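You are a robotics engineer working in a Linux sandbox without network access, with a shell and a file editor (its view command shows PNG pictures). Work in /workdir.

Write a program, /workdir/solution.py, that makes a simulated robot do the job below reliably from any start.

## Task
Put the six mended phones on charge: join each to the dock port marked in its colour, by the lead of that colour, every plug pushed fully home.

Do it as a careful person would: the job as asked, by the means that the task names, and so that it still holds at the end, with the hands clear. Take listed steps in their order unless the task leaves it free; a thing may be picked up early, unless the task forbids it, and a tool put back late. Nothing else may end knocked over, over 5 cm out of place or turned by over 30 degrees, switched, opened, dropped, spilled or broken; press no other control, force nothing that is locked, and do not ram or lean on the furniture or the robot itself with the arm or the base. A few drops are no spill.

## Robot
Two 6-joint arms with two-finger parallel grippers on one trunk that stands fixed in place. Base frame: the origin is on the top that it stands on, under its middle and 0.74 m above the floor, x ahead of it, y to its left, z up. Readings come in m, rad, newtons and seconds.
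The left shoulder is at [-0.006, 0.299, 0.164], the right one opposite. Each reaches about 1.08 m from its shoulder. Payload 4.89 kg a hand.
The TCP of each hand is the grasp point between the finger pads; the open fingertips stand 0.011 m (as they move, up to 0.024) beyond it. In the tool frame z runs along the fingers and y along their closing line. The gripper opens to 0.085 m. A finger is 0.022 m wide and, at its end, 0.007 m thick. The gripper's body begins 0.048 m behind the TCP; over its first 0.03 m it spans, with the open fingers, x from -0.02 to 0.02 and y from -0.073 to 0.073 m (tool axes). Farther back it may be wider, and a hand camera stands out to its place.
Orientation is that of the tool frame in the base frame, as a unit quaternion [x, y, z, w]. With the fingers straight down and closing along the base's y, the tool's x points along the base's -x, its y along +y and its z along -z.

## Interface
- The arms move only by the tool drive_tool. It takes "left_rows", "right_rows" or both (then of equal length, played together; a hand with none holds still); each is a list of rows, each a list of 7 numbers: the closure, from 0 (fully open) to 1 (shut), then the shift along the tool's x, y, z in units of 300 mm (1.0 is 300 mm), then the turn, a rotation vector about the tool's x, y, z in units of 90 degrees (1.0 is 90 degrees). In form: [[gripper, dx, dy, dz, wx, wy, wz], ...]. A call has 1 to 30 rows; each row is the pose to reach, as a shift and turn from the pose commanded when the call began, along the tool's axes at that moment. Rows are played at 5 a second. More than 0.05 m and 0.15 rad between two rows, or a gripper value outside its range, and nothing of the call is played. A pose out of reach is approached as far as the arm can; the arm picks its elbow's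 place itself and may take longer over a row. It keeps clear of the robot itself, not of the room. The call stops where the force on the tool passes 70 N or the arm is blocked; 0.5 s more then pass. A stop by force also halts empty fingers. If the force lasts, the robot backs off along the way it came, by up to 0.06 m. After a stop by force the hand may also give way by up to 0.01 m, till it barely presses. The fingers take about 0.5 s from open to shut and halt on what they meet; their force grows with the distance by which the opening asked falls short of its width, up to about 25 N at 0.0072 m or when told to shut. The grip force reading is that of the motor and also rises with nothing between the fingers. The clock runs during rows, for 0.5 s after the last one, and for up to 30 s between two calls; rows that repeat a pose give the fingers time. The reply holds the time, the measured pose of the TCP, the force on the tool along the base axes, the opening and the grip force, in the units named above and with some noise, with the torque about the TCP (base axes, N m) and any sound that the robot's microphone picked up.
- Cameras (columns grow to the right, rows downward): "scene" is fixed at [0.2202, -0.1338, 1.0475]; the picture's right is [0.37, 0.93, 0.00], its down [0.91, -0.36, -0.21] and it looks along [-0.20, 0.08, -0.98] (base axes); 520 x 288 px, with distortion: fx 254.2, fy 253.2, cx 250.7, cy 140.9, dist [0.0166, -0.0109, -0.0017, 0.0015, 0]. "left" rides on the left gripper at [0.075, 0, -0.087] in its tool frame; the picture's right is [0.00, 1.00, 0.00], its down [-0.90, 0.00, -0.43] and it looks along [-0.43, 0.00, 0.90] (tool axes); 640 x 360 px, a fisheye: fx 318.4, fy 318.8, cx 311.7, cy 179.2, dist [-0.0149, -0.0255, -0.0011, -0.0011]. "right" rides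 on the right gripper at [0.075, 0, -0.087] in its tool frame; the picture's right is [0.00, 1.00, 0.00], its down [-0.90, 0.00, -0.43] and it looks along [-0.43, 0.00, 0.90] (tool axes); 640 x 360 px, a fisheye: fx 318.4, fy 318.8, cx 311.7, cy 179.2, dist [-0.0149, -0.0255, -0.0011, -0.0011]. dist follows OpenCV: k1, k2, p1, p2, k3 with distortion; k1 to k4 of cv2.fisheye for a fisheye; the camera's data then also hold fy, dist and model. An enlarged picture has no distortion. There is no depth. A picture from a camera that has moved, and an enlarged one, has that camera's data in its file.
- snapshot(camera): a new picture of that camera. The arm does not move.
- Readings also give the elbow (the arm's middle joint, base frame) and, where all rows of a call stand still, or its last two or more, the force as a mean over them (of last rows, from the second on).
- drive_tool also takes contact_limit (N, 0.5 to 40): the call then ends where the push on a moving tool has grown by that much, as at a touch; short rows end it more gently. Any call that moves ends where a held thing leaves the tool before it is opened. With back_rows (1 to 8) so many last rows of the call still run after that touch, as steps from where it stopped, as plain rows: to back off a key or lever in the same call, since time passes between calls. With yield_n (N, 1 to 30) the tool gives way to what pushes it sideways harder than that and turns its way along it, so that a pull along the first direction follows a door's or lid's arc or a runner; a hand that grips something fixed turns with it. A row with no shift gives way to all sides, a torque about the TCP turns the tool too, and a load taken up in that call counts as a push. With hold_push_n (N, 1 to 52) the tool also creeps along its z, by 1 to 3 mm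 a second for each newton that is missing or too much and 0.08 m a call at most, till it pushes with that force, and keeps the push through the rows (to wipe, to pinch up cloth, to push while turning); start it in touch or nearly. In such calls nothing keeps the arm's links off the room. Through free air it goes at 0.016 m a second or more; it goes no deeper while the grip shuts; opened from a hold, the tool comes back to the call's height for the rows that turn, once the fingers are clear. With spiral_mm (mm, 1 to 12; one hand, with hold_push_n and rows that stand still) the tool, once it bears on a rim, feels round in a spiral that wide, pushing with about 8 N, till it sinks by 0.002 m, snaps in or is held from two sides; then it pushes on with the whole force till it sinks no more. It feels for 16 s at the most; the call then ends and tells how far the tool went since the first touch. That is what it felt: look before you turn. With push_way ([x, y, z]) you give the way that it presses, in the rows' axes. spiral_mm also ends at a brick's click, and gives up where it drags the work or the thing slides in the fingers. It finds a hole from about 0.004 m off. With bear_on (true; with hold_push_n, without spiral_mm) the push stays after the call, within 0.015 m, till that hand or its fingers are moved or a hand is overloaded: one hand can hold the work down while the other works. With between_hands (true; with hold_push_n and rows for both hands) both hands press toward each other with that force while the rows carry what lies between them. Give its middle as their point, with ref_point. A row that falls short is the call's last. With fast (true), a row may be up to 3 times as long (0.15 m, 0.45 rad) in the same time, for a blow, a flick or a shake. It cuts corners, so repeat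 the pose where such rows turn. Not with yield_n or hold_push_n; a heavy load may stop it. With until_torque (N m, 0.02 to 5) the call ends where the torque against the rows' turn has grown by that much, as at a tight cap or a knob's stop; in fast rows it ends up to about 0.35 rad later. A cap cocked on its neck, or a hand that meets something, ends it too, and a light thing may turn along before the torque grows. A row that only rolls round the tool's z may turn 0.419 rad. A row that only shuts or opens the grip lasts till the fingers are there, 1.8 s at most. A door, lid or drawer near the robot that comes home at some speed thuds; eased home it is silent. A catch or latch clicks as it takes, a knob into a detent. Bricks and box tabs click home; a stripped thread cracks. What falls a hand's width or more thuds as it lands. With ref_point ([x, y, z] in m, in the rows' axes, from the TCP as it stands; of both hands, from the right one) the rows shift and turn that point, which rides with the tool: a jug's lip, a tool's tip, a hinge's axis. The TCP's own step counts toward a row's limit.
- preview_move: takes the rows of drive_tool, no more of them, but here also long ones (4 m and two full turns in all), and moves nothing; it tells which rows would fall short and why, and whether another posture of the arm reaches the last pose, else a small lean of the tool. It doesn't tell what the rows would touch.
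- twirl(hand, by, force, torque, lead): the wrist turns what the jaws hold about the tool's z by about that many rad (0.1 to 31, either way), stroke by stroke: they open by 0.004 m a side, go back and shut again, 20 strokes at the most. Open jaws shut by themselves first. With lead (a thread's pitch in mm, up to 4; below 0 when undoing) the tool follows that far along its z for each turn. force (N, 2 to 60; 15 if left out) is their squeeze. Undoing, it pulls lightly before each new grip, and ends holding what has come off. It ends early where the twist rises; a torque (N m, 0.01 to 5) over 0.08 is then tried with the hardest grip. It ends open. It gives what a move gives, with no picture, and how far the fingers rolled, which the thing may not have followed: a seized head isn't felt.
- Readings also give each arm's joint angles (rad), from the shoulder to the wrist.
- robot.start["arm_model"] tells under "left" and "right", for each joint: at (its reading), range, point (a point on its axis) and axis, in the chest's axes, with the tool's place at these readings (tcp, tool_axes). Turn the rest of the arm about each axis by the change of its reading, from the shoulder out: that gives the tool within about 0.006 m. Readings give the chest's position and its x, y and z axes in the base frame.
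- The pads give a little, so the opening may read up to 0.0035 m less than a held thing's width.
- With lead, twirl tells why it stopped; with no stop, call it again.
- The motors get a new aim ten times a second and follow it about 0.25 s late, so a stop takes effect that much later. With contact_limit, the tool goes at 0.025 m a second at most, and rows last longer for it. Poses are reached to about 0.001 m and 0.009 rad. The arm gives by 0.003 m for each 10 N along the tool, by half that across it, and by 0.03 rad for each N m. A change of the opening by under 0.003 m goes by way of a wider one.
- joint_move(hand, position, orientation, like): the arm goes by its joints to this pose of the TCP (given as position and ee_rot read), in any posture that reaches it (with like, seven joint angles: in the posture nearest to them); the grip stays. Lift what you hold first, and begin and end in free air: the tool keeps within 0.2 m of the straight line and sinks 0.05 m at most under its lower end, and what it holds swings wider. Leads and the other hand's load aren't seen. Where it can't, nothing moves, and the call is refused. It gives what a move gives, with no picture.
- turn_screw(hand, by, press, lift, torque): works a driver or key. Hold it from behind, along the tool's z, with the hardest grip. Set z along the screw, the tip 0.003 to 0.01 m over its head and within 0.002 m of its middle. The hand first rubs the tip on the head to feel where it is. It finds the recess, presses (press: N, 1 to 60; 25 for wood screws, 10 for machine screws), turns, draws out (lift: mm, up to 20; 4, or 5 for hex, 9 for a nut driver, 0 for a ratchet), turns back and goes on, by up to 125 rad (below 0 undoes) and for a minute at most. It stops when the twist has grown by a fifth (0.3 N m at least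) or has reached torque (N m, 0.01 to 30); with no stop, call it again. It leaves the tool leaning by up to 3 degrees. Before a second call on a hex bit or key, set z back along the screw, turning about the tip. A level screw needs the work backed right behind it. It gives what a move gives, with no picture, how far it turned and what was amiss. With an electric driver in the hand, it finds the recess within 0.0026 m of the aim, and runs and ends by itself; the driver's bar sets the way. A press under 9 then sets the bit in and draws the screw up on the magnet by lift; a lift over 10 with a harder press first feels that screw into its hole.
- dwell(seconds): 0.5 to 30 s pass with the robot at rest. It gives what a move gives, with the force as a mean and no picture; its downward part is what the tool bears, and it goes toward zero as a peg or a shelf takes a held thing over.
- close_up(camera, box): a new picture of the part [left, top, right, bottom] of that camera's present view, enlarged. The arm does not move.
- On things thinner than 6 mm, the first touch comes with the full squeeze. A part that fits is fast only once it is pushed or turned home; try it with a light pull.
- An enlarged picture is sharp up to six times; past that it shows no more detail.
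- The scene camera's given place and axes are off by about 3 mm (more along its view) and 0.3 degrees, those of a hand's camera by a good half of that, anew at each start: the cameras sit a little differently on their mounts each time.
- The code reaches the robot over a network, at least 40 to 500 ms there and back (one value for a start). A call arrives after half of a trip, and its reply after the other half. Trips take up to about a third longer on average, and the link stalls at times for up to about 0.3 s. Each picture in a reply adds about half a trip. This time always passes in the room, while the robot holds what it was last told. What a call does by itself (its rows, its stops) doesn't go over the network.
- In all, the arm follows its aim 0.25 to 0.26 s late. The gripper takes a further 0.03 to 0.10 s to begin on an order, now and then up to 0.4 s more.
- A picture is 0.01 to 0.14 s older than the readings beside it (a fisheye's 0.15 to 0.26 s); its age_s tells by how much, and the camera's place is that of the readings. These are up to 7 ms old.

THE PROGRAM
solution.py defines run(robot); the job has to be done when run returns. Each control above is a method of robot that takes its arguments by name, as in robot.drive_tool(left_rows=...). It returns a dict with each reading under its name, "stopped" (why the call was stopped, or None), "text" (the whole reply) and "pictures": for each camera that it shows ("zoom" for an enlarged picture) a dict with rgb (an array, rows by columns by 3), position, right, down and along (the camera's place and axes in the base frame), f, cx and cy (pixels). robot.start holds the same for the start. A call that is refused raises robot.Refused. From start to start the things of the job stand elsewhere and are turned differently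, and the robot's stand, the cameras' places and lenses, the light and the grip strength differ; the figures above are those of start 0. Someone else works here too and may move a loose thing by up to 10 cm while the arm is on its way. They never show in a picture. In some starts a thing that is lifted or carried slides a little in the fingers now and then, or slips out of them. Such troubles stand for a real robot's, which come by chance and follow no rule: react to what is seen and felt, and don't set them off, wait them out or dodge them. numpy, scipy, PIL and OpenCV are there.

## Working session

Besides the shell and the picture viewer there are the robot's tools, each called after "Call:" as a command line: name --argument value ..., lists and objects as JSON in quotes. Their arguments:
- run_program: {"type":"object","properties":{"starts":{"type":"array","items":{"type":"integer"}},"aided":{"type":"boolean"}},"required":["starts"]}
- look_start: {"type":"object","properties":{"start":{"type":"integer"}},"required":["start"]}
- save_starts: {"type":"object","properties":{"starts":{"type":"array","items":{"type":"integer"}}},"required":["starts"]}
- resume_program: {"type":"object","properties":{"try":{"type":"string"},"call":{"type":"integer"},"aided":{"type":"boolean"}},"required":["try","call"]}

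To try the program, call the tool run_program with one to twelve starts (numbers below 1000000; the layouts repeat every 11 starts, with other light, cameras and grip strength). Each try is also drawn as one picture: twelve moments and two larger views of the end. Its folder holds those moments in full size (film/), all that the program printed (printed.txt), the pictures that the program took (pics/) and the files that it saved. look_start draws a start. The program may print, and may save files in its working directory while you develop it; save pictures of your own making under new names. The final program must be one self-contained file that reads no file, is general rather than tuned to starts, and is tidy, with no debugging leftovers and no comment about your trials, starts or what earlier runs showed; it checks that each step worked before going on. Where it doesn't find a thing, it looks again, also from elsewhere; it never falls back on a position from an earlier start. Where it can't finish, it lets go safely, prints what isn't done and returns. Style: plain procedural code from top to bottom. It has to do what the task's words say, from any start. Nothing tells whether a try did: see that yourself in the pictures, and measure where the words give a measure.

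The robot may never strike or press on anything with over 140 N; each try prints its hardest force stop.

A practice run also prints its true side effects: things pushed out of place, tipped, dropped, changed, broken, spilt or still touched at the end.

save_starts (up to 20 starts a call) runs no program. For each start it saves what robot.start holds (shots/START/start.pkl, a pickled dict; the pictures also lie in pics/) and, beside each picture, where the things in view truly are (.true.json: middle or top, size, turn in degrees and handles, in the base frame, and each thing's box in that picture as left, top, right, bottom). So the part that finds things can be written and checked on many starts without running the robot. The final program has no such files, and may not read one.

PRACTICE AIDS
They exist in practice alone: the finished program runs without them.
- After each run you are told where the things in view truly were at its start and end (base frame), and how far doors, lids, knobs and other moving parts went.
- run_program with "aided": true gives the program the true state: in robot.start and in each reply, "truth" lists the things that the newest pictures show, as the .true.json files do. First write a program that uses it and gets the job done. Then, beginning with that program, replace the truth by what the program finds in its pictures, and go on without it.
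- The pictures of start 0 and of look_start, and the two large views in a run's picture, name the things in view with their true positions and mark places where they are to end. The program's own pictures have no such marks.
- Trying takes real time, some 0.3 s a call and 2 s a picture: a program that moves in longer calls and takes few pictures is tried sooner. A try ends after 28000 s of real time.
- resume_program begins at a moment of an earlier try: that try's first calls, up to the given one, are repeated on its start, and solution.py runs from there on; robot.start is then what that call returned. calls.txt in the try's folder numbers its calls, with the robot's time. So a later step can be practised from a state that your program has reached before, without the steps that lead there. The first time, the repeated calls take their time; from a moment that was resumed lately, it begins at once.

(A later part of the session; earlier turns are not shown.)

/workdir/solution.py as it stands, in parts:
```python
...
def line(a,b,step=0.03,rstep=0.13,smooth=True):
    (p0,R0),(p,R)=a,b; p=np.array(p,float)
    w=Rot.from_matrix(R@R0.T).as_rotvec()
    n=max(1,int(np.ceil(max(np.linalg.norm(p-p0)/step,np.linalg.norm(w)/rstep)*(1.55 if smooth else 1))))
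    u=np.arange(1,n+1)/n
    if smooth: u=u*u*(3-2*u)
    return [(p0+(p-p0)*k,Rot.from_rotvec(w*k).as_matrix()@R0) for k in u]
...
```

```bash
cd /workdir; cat > t2.py <<'E'
import numpy as np
from scipy.spatial.transform import Rotation as Rot
np.set_printoptions(precision=2,suppress=True)
DOWN=np.diag([-1.,1,-1]); E=lambda y,p,r:Rot.from_euler('ZYX',[y,p,r],degrees=True).as_matrix()@DOWN
CAM=np.array([0.075,0,-0.087]); AX=np.array([[0,1,0],[-.903,0,-.43],[-.43,0,.903]])
def px(p,R,x,P):
    A=AX@Rot.from_rotvec(x[3:6]).as_matrix().T@R.T; Q=(P-(p+R@(CAM+x[:3])))@A.T
    return 2300*Q[:,:2]/Q[:,2:]
def res(x,V):
    P=np.array([x[6:9]+[0,a*0.007,b*0.003] for a in(1,-1) for b in(1,-1)])
    return np.concatenate([px(p,R,x,P).ravel() for p,R in V])
def test(spec):
    V=[]
    for yaw,pit,rol,loc in spec:
        R=E(yaw,pit,rol); p=-R@np.array(loc); V.append((p,R))
        c=p+R@CAM; d=-c/np.linalg.norm(c)
        print('  tcp',p*1000,'cam',c*1000,'graze',round(np.degrees(np.arcsin(d[0]))),'px',px(p,R,np.zeros(9),np.zeros((1,3)))[0]/2300*318)
    x=np.zeros(9); r0=res(x,V); J=np.array([(res(np.eye(9)[i]*1e-6,V)-r0)/1e-6 for i in range(9)]).T
    H=np.zeros((9,9))
    for i in range(len(V)):
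        j=J[8*i:8*i+8]; T=j[:,6:9]; C=0.4**2*np.eye(8)+T@T.T*0.0001**2
        H+=j.T@np.linalg.inv(C)@j
    H[:3,:3]+=np.eye(3)/0.003**2; H[3:6,3:6]+=np.eye(3)/0.004**2
    print('sd',np.sqrt(np.diag(np.linalg.inv(H)))*1000)
test([(0,0,0,[-.02,0,.07]),(35,0,0,[-.02,0,.07]),(-35,0,0,[-.02,0,.07]),(0,-20,0,[0,0,.07]),(0,-10,0,[-.03,0,.1])])
test([(35,0,0,[-.025,0,.07]),(-35,0,0,[-.025,0,.07]),(0,-15,30,[-.005,0,.075]),(0,-15,-30,[-.005,0,.075]),(0,-15,0,[-.02,0,.17])])
test([(30,0,20,[-.025,0,.07]),(-30,0,-20,[-.025,0,.07]),(-15,-15,30,[-.005,0,.075]),(15,-15,-30,[-.005,0,.075]),(0,-10,0,[-.03,0,.17])])
test([(35,0,-20,[-.025,0,.07]),(-35,0,20,[-.025,0,.07]),(-10,-15,-30,[-.005,0,.075]),(10,-15,30,[-.005,0,.075]),(0,-10,0,[-.03,0,.17])])
test([(35,0,0,[-.03,0,.07]),(-35,0,0,[-.03,0,.07]),(0,-15,30,[-.005,0,.075]),(0,-15,-30,[-.005,0,.075]),(0,-10,0,[-.03,0.08,.14]),(0,-10,0,[-.03,-0.08,.14])])
E
python t2.py
```

```text
  tcp [-20.   0.  70.] cam [-95.   0. 157.] graze 31 px [ 0.   31.82]
  tcp [-16.38 -11.47  70.  ] cam [-77.82 -54.49 157.  ] graze 25 px [-0.   31.82]
  tcp [-16.38  11.47  70.  ] cam [-77.82  54.49 157.  ] graze 25 px [ 0.   31.82]
  tcp [-23.94   0.    65.78] cam [-124.17    0.    121.88] graze 46 px [0.   0.39]
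  tcp [-46.91   0.    93.27] cam [-135.88    0.    165.93] graze 39 px [ 0.  21.4]
sd [0.33 0.37 0.43 1.64 1.8  1.25 0.12 0.14 0.4 ]
  tcp [-20.48 -14.34  70.  ] cam [-81.92 -57.36 157.  ] graze 26 px [ 0.   39.22]
  tcp [-20.48  14.34  70.  ] cam [-81.92  57.36 157.  ] graze 26 px [-0.   39.22]
  tcp [-21.64 -37.5   61.44] cam [-113.59  -81.    114.81] graze 39 px [0.   4.54]
  tcp [-21.64  37.5   61.44] cam [-113.59   81.    114.81] graze 39 px [-0.    4.54]
  tcp [-63.32   0.   159.03] cam [-158.28    0.    223.66] graze 35 px [  0.   -28.81]
sd [0.26 0.25 0.22 0.97 1.08 1.2  0.12 0.13 0.15]
  tcp [ -9.68 -33.23  65.78] cam [-59.75 -96.5  147.53] graze 19 px [-0.   39.22]
  tcp [-9.68 33.23 65.78] cam [-59.75  96.5  147.53] graze 19 px [ 0.   39.22]
  tcp [-30.61 -30.62  61.44] cam [-130.68  -48.84  114.81] graze 46 px [0.   4.54]
  tcp [-30.61  30.62  61.44] cam [-130.68   48.84  114.81] graze 46 px [-0.    4.54]
  tcp [-59.06   0.   162.21] cam [-148.03    0.    234.86] graze 32 px [  0. -18.]
sd [0.26 0.24 0.21 0.94 1.04 1.17 0.16 0.14 0.13]
  tcp [-34.21   5.27  65.78] cam [-112.71  -13.37  147.53] graze 37 px [-0.   39.22]
  tcp [-34.21  -5.27  65.78] cam [-112.71   13.37  147.53] graze 37 px [ 0.   39.22]
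  tcp [-14.8   40.69  61.44] cam [-97.79  99.49 114.81] graze 33 px [-0.    4.54]
  tcp [-14.8  -40.69  61.44] cam [-97.79 -99.49 114.81] graze 33 px [0.   4.54]
  tcp [-59.06   0.   162.21] cam [-148.03    0.    234.86] graze 32 px [  0. -18.]
sd [0.25 0.23 0.22 0.94 1.04 1.19 0.12 0.11 0.12]
  tcp [-24.57 -17.21  70.  ] cam [-86.01 -60.23 157.  ] graze 27 px [ 0.   46.45]
  tcp [-24.57  17.21  70.  ] cam [-86.01  60.23 157.  ] graze 27 px [-0.   46.45]
  tcp [-21.64 -37.5   61.44] cam [-113.59  -81.    114.81] graze 39 px [0.   4.54]
  tcp [-21.64  37.5   61.44] cam [-113.59   81.    114.81] graze 39 px [-0.    4.54]
  tcp [-53.85 -80.   132.66] cam [-142.82  -80.    205.32] graze 33 px [101.71  -3.55]
  tcp [-53.85  80.   132.66] cam [-142.82   80.    205.32] graze 33 px [-101.71   -3.55]
sd [0.25 0.21 0.2  0.8  1.1  0.75 0.12 0.13 0.15]
```

```bash
cd /workdir; mkdir -p src; cat > src/motion.py <<'E'
import numpy as np
import cv2
from scipy import ndimage
from scipy.optimize import least_squares
from scipy.spatial.transform import Rotation
import time, pickle  #D
np.set_printoptions(precision=4, suppress=True, linewidth=200)  #D

DOWN = np.diag([-1.0, 1.0, -1.0])
SIDE = {"left": 1, "right": -1}
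JOB = {}


def turn(yaw=0.0, pitch=0.0, roll=0.0):
    return Rotation.from_euler("ZYX", [yaw, pitch, roll]).as_matrix()


def pose(place, yaw=0.0, pitch=0.0, roll=0.0):
    """A hand pose: the TCP's place and how it is turned from fingers down, camera behind."""
    return np.array([*place, yaw, pitch, roll], float)


def wrap(angle):
    return (angle + np.pi) % (2 * np.pi) - np.pi


def measured(hand):
    reply = JOB["reply"]
    return np.array(reply[hand + "_position"]), Rotation.from_quat(reply[hand + "_ee_rot"]).as_matrix()


def resync(hand):
    """Take the measured pose as the commanded one."""
    arm = JOB[hand]
    arm["place"], arm["axes"] = measured(hand)
    angles = Rotation.from_matrix(arm["axes"] @ DOWN).as_euler("ZYX")
    arm["pose"] = pose(arm["place"], *(arm["pose"][3:] + wrap(angles - arm["pose"][3:])))
    arm["trust"] = 1.0


def rows_to(hand, poses, closure):
    arm = JOB[hand]
    rows = []
    for step in poses:
        shift = arm["axes"].T @ (step[:3] - arm["place"])
        spin = Rotation.from_matrix(arm["axes"].T @ turn(*step[3:]) @ DOWN).as_rotvec()
        rows.append([closure, *(shift / 0.3).tolist(), *(spin / (np.pi / 2)).tolist()])
    return rows


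def path(start, targets, speed):
    """Poses a row apart along straight lines through the targets, eased in and out."""
    knots = np.array([start, *targets])
    steps = np.diff(knots, axis=0)
    cost = np.maximum(np.linalg.norm(steps[:, :3], axis=1) * 5 / speed, np.abs(steps[:, 3:]).sum(axis=1) / 0.12)
    at = np.r_[0, np.cumsum(cost + 1e-6)]
    count = int(np.ceil(at[-1])) + 2
    rate = np.minimum(np.minimum(np.arange(count), np.arange(count)[::-1]) * 0.4 + 0.3, 1)
    done = np.cumsum(rate) / rate.sum() * at[-1]
    return np.array([np.interp(done, at, column) for column in knots.T]).T


def drive(hand, poses, opening=None, **options):
    """Play the poses and keep track of the commanded pose, which the rows are relative to."""
    arm = JOB[hand]
    if opening is not None:
        arm["closure"] = float(np.clip(1 - opening / 0.085, 0, 1))
    for part in np.array_split(np.array(poses), (len(poses) + 23) // 24):
        start, goal = arm["place"], part[-1]
        t0 = time.time()  #D
        reply = JOB["robot"].drive_tool(**{hand + "_rows": rows_to(hand, part, arm["closure"])}, **options)
        JOB["reply"] = reply
        JOB["sounds"] += [line for line in reply["text"].split("\n") if line.startswith("heard")]
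        place, axes = measured(hand)
        arm["pose"], arm["place"], arm["axes"] = goal, goal[:3], turn(*goal[3:]) @ DOWN
        miss = place - goal[:3]
        print("    %s %s %s err %s F %s w %.4f t %.1f real %.1f %s %s" % (hand[0], np.round(goal[:3], 4), np.round(np.degrees(goal[3:])), np.round(miss * 1000, 1), reply[hand + "_force"], reply[hand + "_width"], reply["t"], time.time() - t0, (reply["stopped"] or "")[:110], [l for l in reply["text"].split("\n") if l.startswith(("heard", "the "))] or ""))  #D
        if reply["stopped"] and "on the row's line" in reply["stopped"]:
            way = (goal[:3] - start) / np.linalg.norm(goal[:3] - start)
            arm["place"] = start + way * ((place - start) @ way)
            arm["pose"] = pose(arm["place"], *goal[3:])
            return False
        if reply["stopped"] or np.linalg.norm(miss) > 0.01 or "hold_push_n" in options:
            resync(hand)
            return False
        if np.linalg.norm(reply[hand + "_force"]) < 2.5:
            arm["trust"] = 1 + 1 / (1 / arm["trust"] + (np.linalg.norm(goal[:3] - start) / 0.2) ** 2 + 0.02)
            arm["place"] = goal[:3] + miss / arm["trust"]
            tilt = Rotation.from_matrix(axes @ arm["axes"].T).as_rotvec()
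            arm["axes"] = Rotation.from_rotvec(0.4 * tilt).as_matrix() @ arm["axes"]
    return True


def move(hand, *targets, speed=0.2, opening=None):
    return drive(hand, path(JOB[hand]["pose"], targets, speed), opening)


def reaches(hand, *targets):
    poses = path(JOB[hand]["pose"], targets, 0.2)
    poses = poses[np.linspace(0, len(poses) - 1, min(len(poses), 24)).round().astype(int)]
    text = JOB["robot"].preview_move(**{hand + "_rows": rows_to(hand, poses, JOB[hand]["closure"])})["text"]
    print("    preview", text[:300].replace("\n", " | "))  #D
    return "short" not in text


def swing_path(hand):
    """From over the bench round the arm's own foot to a rest beside it, well above everything."""
    side = SIDE[hand]
    foot = JOB[hand]["foot"]
    arc = [(0.3, angle, max(angle, 0)) for angle in np.linspace(-0.7, 1.9, 11)] + [(0.52, 1.9, 1.9)]
    return [pose([*(foot + radius * np.array([np.cos(angle), side * np.sin(angle)])), 0.42], side * yaw)
            for radius, angle, yaw in arc]


def park(hand):
    now = JOB[hand]["pose"]
    move(hand, pose([now[0], now[1], max(now[2], 0.25)], *now[3:]), *swing_path(hand), speed=0.22)


def take_over(hand):
    """Only one arm at a time fits over the bench: park the other and bring this one out."""
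    if JOB["out"] != hand:
        park(JOB["out"])
        move(hand, *swing_path(hand)[::-1], speed=0.22)
        JOB["out"] = hand


def begin(robot):
    JOB.update(robot=robot, reply=robot.start, sounds=[], out="left")
    for hand in SIDE:
        foot = np.array(robot.start["arm_model"][hand]["point"][0][:2])
        JOB[hand] = {"pose": np.zeros(6), "closure": 0.0, "foot": foot, "mount": np.zeros(6)}
        resync(hand)
E
cat src/motion.py > solution.py; cat >> solution.py <<'E'
def shot(h,name,box=None):
    t0=time.time()
    r=JOB['robot'].snapshot(camera=h) if box is None else JOB['robot'].close_up(camera=h,box=[int(b) for b in box])
    c=dict(r['pictures'][h if box is None else 'zoom']); c['tcp'],c['R']=measured(h); c['truth']=r.get('truth'); c['width']=JOB['reply'][h+'_width']
    pickle.dump(c,open(name+'.pkl','wb')); print('shot',name,round(time.time()-t0,1)); return c
def at(h,name,P,half):
    p,R=measured(h); A=np.array([[0,1,0],[-.903,0,-.43],[-.43,0,.903]])@R.T
    x,y,z=A@(np.array(P)-p-R@[0.075,0,-0.087]); r=np.hypot(x,y); t=np.arctan2(r,z)
    u,v=np.clip(315+318*t*x/r,half,640-half),np.clip(180+318*t*y/r,half,360-half)
    return shot(h,name,[u-half,v-half,u+half,v+half])
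def run(robot):
    begin(robot); d=np.radians
    park('right'); print(JOB['reply']['right_joint angles'],JOB['reply']['right_elbow'])
    h='left'
    move(h,pose([0.2,0,0.3],0,d(15)),opening=0.085)
    T={}
    for i,b in enumerate([None,[60,10,260,210],[212,10,412,210],[364,10,564,210]]):
        c=shot(h,'o%d'%i,b); t=c['truth']; t=t['things'] if isinstance(t,dict) else t
        for x in t: T[x['name']]=x
    move(h,pose([0.18,0,0.22],0,d(-8))); shot(h,'d0')
    port=np.array([0.22,-0.075,0.03])
    for i,(y,p,r,loc) in enumerate([(0,-15,0,[-.02,0,.17]),(30,0,0,[-.025,0,.075]),(0,-15,-25,[-.005,0,.08]),(0,-15,25,[-.005,0,.08]),(-30,0,0,[-.025,0,.075])]):
        a=d([y,p,r]); g=pose(port-turn(*a)@DOWN@loc,*a)
        if reaches(h,g): move(h,g,opening=0.05); at(h,'c%d'%i,port,50)
    ph=np.array([0.22,-0.118,0.07])
    for i,(y,p,r,loc) in enumerate([(0,0,0,[-.03,0,.05]),(0,-20,0,[-.005,0,.06])]):
        a=d([y,p,r]); g=pose(ph-turn(*a)@DOWN@loc,*a)
        move(h,g); at(h,'p%d'%i,ph,50)
    for n in ('white large plug','white small plug','green large plug','red small plug'):
        if n not in T: continue
        c=np.array(T[n]['centre']); a=d(T[n]['yaw']+90); f=np.array([np.cos(a),np.sin(a),0]); k=n[0]+n.split()[1][0]
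        move(h,pose(c+f*0.05+[0,0,0.115],a),opening=0.03); at(h,k+'0',c,45)
        g=pose(c*[1,1,0]-f*0.003+[0,0,0.065],a)
        if reaches(h,g):
            move(h,g); at(h,k+'1',c,60); move(h,g+[0,0,0.05,0,0,0])
    take_over('right')
    h='right'
    move(h,pose([0.2,0.2,0.2]))
    for y in (0.25,0.29,0.33):
        for x in (0.2,0.1,0.04):
            for a in (-40,40): print(x,y,a); reaches(h,pose([x,y,0.12],d(a)),pose([x,y,0.025],d(a)))
E
```

```text
(no output)
```

Call:
run_program --starts '[1,2,5]' --aided true

```text
start 1: the program ran to its end; ended at 79 s after 75 calls; force stops 0; side effects: none; picture: runs/014_start1/film.png
truly, at the start (base frame, m): red charging lead middle [0.017, 0.072, 0.002]; red small plug middle [0.102, 0.053, 0.004], turned -118.0 degrees; red large plug middle [0.081, 0.012, 0.005], turned -118.0 degrees; yellow charging lead middle [0.019, 0.234, 0.002]; yellow small plug middle [0.093, 0.281, 0.004], turned -73.0 degrees; yellow large plug middle [0.107, 0.237, 0.005], turned -73.0 degrees; green charging lead middle [0.109, -0.141, 0.002]; green small plug middle [0.194, -0.122, 0.004], turned -92.0 degrees; green large plug middle [0.193, -0.168, 0.005], turned -92.0 degrees; blue charging lead middle [0.113, 0.184, 0.002]; blue small plug middle [0.169, 0.251, 0.004], turned -55.0 degrees; blue large plug middle [0.196, 0.214, 0.005], turned -55.0 degrees; white charging lead middle [0.008, -0.215, 0.002]; white small plug middle [0.093, -0.195, 0.004], turned -92.0 degrees; white large plug middle [0.092, -0.241, 0.005], turned -92.0 degrees; purple charging lead middle [0.116, -0.002, 0.002]
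truly, at the end (base frame, m): red charging lead middle [0.017, 0.072, 0.002]; red small plug middle [0.102, 0.053, 0.004], turned -118.0 degrees; red large plug middle [0.081, 0.012, 0.005], turned -118.0 degrees; yellow charging lead middle [0.019, 0.234, 0.002]; yellow small plug middle [0.093, 0.281, 0.004], turned -73.0 degrees; yellow large plug middle [0.107, 0.237, 0.005], turned -73.0 degrees; green charging lead middle [0.109, -0.141, 0.002]; green small plug middle [0.194, -0.122, 0.004], turned -92.0 degrees; green large plug middle [0.193, -0.168, 0.005], turned -92.0 degrees; blue charging lead middle [0.113, 0.184, 0.002]; blue small plug middle [0.169, 0.251, 0.004], turned -55.0 degrees; blue large plug middle [0.196, 0.214, 0.005], turned -55.0 degrees; white charging lead middle [0.005, -0.216, 0.002]; white small plug middle [0.087, -0.189, 0.004], turned -88.0 degrees; white large plug middle [0.092, -0.241, 0.005], turned -92.0 degrees; purple charging lead middle [0.116, -0.002, 0.002]
.4, -0.1, 0.4] w 0.0854 t 72.1 real 3.7  
    r [0.2 0.2 0.2] [0. 0. 0.] err [-0.2 -1.9  1.1] F [0.0, 0.0, 0.4] w 0.0854 t 75.8 real 3.4  
0.2 0.25 -40
    preview every row is in reach
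0.2 0.25 40
    preview every row is in reach
0.1 0.25 -40
    preview every row is in reach
0.1 0.25 40
    preview every row is in reach
0.04 0.25 -40
    preview every row is in reach
0.04 0.25 40
    preview every row is in reach
0.2 0.29 -40
    preview every row is in reach
0.2 0.29 40
    preview every row is in reach
0.1 0.29 -40
    preview right hand would fall short: row 8, 9, 10, 11 (row 8: the arm would meet the other arm; short by 0.009 m and 0.017 rad; no clear posture reaches the last pose from here; it does with the tool turned by [0.262, 0.017, 0.0] rad about the base axes)
0.1 0.29 40
    preview right hand would fall short: row 7, 8, 9, 10, 11 (row 7: the arm would meet the other arm; short by 0.013 m and 0.052 rad; no clear posture reaches the last pose from here)
0.04 0.29 -40
    preview right hand would fall short: row 7, 8, 9, 10, 11 (row 7: the arm would meet the other arm; short by 0.011 m and 0.035 rad; no clear posture reaches the last pose from here)
0.04 0.29 40
    preview right hand would fall short: row 9, 10, 11 (row 9: the arm would meet the robot's body; short by 0.029 m and 0.0 rad; no clear posture reaches the last pose from here)
0.2 0.33 -40
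    preview right hand would fall short: row 7, 8, 9, 10, 11 (row 7: the arm would meet the other arm; short by 0.003 m and 0.017 rad; no clear posture reaches the last pose from here; it does with the tool turned by [-0.017, 0.262, 0.0] rad about the base axes)
0.2 0.33 40
    preview every row is in reach
0.1 0.33 -40
    preview right hand would fall short: row 7, 8, 9, 10, 11 (row 7: the arm would meet the other arm; short by 0.026 m and 0.087 rad; no clear posture reaches the last pose from here)
0.1 0.33 40
    preview right hand would fall short: row 6, 7, 8, 9, 10, 11 (row 6: the arm would meet the other arm; short by 0.024 m and 0.087 rad; no clear posture reaches the last pose from here)
0.04 0.33 -40
    preview right hand would fall short: row 6, 7, 8, 9, 10, 11 (row 6: the arm would meet the other arm; short by 0.026 m and 0.087 rad; no clear posture reaches the last pose from here)
0.04 0.33 40
    preview right hand would fall short: row 5, 6, 7, 8, 9, 10, 11 (row 5: the arm would meet the other arm; short by 0.009 m and 0.035 rad; no clear posture reaches the last pose from here)

start 2: the program ran to its end; ended at 78 s after 75 calls; force stops 0; side effects: none; picture: runs/014_start2/film.png
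truly, at the start (base frame, m): red charging lead middle [0.013, 0.066, 0.003]; red small plug middle [0.098, 0.089, 0.004], turned -91.0 degrees; red large plug middle [0.099, 0.042, 0.005], turned -91.0 degrees; yellow charging lead middle [-0.005, 0.19, 0.002]; yellow small plug middle [0.049, 0.259, 0.004], turned -53.0 degrees; yellow large plug middle [0.077, 0.222, 0.005], turned -53.0 degrees; green charging lead middle [0.088, -0.184, 0.002]; green small plug middle [0.158, -0.135, 0.004], turned -66.0 degrees; green large plug middle [0.177, -0.177, 0.005], turned -66.0 degrees; blue charging lead middle [0.104, 0.099, 0.002]; blue small plug middle [0.19, 0.083, 0.004], turned -115.0 degrees; blue large plug middle [0.171, 0.041, 0.005], turned -115.0 degrees; white charging lead middle [0.002, -0.27, 0.002]; white small plug middle [0.075, -0.223, 0.004], turned -72.0 degrees; white large plug middle [0.09, -0.267, 0.005], turned -72.0 degrees; purple charging lead middle [0.103, -0.065, 0.002]
truly, at the end (base frame, m): red charging lead middle [0.013, 0.066, 0.003]; red small plug middle [0.098, 0.089, 0.004], turned -91.0 degrees; red large plug middle [0.099, 0.042, 0.005], turned -91.0 degrees; yellow charging lead middle [-0.005, 0.19, 0.002]; yellow small plug middle [0.049, 0.259, 0.004], turned -53.0 degrees; yellow large plug middle [0.077, 0.222, 0.005], turned -53.0 degrees; green charging lead middle [0.087, -0.183, 0.002]; green small plug middle [0.158, -0.135, 0.004], turned -66.0 degrees; green large plug middle [0.175, -0.174, 0.005], turned -66.0 degrees; blue charging lead middle [0.104, 0.099, 0.002]; blue small plug middle [0.19, 0.083, 0.004], turned -115.0 degrees; blue large plug middle [0.171, 0.041, 0.005], turned -115.0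 degrees; white charging lead middle [0.002, -0.27, 0.002]; white small plug middle [0.075, -0.223, 0.004], turned -72.0 degrees; white large plug middle [0.09, -0.267, 0.005], turned -72.0 degrees; purple charging lead middle [0.103, -0.065, 0.002]
.6, 0.2, -1.1] w 0.0855 t 71.0 real 3.6  
    r [0.2 0.2 0.2] [0. 0. 0.] err [ 0.  -0.7 -1.3] F [-0.5, 0.2, 0.1] w 0.0855 t 74.9 real 3.4  
0.2 0.25 -40
    preview every row is in reach
0.2 0.25 40
    preview every row is in reach
0.1 0.25 -40
    preview every row is in reach
0.1 0.25 40
    preview every row is in reach
0.04 0.25 -40
    preview every row is in reach
0.04 0.25 40
    preview every row is in reach
0.2 0.29 -40
    preview every row is in reach
0.2 0.29 40
    preview every row is in reach
0.1 0.29 -40
    preview right hand would fall short: row 8, 9, 10, 11 (row 8: the arm would meet the other arm; short by 0.012 m and 0.017 rad; no clear posture reaches the last pose from here; it does with the tool turned by [0.262, 0.017, 0.0] rad about the base axes)
0.1 0.29 40
    preview right hand would fall short: row 7, 8, 9, 10, 11 (row 7: the arm would meet the other arm; short by 0.014 m and 0.07 rad; no clear posture reaches the last pose from here)
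0.04 0.29 -40
    preview right hand would fall short: row 7, 8, 9, 10, 11 (row 7: the arm would meet the other arm; short by 0.012 m and 0.035 rad; no clear posture reaches the last pose from here)
0.04 0.29 40
    preview right hand would fall short: row 9, 10, 11 (row 9: the arm would meet the robot's body; short by 0.031 m and 0.0 rad; no clear posture reaches the last pose from here)
0.2 0.33 -40
    preview right hand would fall short: row 7, 8, 9, 10, 11 (row 7: the arm would meet the other arm; short by 0.005 m and 0.017 rad; no clear posture reaches the last pose from here; it does with the tool turned by [-0.017, 0.262, 0.0] rad about the base axes)
0.2 0.33 40
    preview every row is in reach
0.1 0.33 -40
    preview right hand would fall short: row 7, 8, 9, 10, 11 (row 7: the arm would meet the other arm; short by 0.026 m and 0.087 rad; no clear posture reaches the last pose from here)
0.1 0.33 40
    preview right hand would fall short: row 6, 7, 8, 9, 10, 11 (row 6: the arm would meet the other arm; short by 0.024 m and 0.087 rad; no clear posture reaches the last pose from here)
0.04 0.33 -40
    preview right hand would fall short: row 6, 7, 8, 9, 10, 11 (row 6: the arm would meet the other arm; short by 0.026 m and 0.087 rad; no clear posture reaches the last pose from here)
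0.04 0.33 40
    preview right hand would fall short: row 5, 6, 7, 8, 9, 10, 11 (row 5: the arm would meet the other arm; short by 0.008 m and 0.035 rad; no clear posture reaches the last pose from here)

start 5: the program ran to its end; ended at 76 s after 75 calls; force stops 0; side effects: none; picture: runs/014_start5/film.png
truly, at the start (base frame, m): red charging lead middle [0.104, 0.004, 0.002]; red small plug middle [0.171, 0.06, 0.004], turned -65.0 degrees; red large plug middle [0.191, 0.018, 0.005], turned -65.0 degrees; yellow charging lead middle [-0.009, 0.278, 0.002]; yellow small plug middle [0.078, 0.263, 0.004], turned -115.0 degrees; yellow large plug middle [0.059, 0.221, 0.005], turned -115.0 degrees; green charging lead middle [-0.018, -0.126, 0.002]; green small plug middle [0.065, -0.1, 0.004], turned -88.0 degrees; green large plug middle [0.067, -0.146, 0.005], turned -88.0 degrees; blue charging lead middle [-0.013, 0.15, 0.002]; blue small plug middle [0.075, 0.145, 0.004], turned -108.0 degrees; blue large plug middle [0.06, 0.101, 0.005], turned -108.0 degrees; white charging lead middle [0.029, -0.266, 0.002]; white small plug middle [0.09, -0.203, 0.004], turned -59.0 degrees; white large plug middle [0.113, -0.243, 0.005], turned -59.0 degrees; purple charging lead middle [0.113, -0.079, 0.002]
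truly, at the end (base frame, m): red charging lead middle [0.104, 0.004, 0.002]; red small plug middle [0.171, 0.06, 0.004], turned -65.0 degrees; red large plug middle [0.191, 0.018, 0.005], turned -65.0 degrees; yellow charging lead middle [-0.009, 0.278, 0.002]; yellow small plug middle [0.078, 0.263, 0.004], turned -115.0 degrees; yellow large plug middle [0.059, 0.221, 0.005], turned -115.0 degrees; green charging lead middle [-0.018, -0.126, 0.002]; green small plug middle [0.065, -0.1, 0.004], turned -88.0 degrees; green large plug middle [0.067, -0.146, 0.005], turned -88.0 degrees; blue charging lead middle [-0.013, 0.15, 0.002]; blue small plug middle [0.075, 0.145, 0.004], turned -108.0 degrees; blue large plug middle [0.06, 0.101, 0.005], turned -108.0 degrees; white charging lead middle [0.029, -0.266, 0.002]; white small plug middle [0.09, -0.203, 0.004], turned -59.0 degrees; white large plug middle [0.113, -0.243, 0.005], turned -59.0 degrees; purple charging lead middle [0.113, -0.079, 0.002]
0.1, 0.1, -0.2] w 0.0850 t 70.1 real 3.4  
    r [0.2 0.2 0.2] [0. 0. 0.] err [-0.4 -1.1  1. ] F [1.0, 0.2, 0.4] w 0.0850 t 73.7 real 3.1  
0.2 0.25 -40
    preview every row is in reach
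0.2 0.25 40
    preview every row is in reach
0.1 0.25 -40
    preview every row is in reach
0.1 0.25 40
    preview every row is in reach
0.04 0.25 -40
    preview every row is in reach
0.04 0.25 40
    preview every row is in reach
0.2 0.29 -40
    preview every row is in reach
0.2 0.29 40
    preview every row is in reach
0.1 0.29 -40
    preview right hand would fall short: row 8, 9, 10, 11 (row 8: the arm would meet the other arm; short by 0.009 m and 0.017 rad; no clear posture reaches the last pose from here; it does with the tool turned by [0.262, 0.017, 0.0] rad about the base axes)
0.1 0.29 40
    preview right hand would fall short: row 7, 8, 9, 10, 11 (row 7: the arm would meet the other arm; short by 0.014 m and 0.07 rad; no clear posture reaches the last pose from here)
0.04 0.29 -40
    preview right hand would fall short: row 7, 8, 9, 10, 11 (row 7: the arm would meet the other arm; short by 0.012 m and 0.035 rad; no clear posture reaches the last pose from here)
0.04 0.29 40
    preview right hand would fall short: row 9, 10, 11 (row 9: the arm would meet the robot's body; short by 0.029 m and 0.0 rad; no clear posture reaches the last pose from here)
0.2 0.33 -40
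    preview right hand would fall short: row 7, 8, 9, 10, 11 (row 7: the arm would meet the other arm; short by 0.003 m and 0.017 rad; no clear posture reaches the last pose from here; it does with the tool turned by [-0.017, 0.262, 0.0] rad about the base axes)
0.2 0.33 40
    preview every row is in reach
0.1 0.33 -40
    preview right hand would fall short: row 7, 8, 9, 10, 11 (row 7: the arm would meet the other arm; short by 0.025 m and 0.087 rad; no clear posture reaches the last pose from here)
0.1 0.33 40
    preview right hand would fall short: row 6, 7, 8, 9, 10, 11 (row 6: the arm would meet the other arm; short by 0.025 m and 0.087 rad; no clear posture reaches the last pose from here)
0.04 0.33 -40
    preview right hand would fall short: row 6, 7, 8, 9, 10, 11 (row 6: the arm would meet the other arm; short by 0.027 m and 0.087 rad; no clear posture reaches the last pose from here)
0.04 0.33 40
    preview right hand would fall short: row 5, 6, 7, 8, 9, 10, 11 (row 5: the arm would meet the other arm; short by 0.009 m and 0.035 rad; no clear posture reaches the last pose from here)
```

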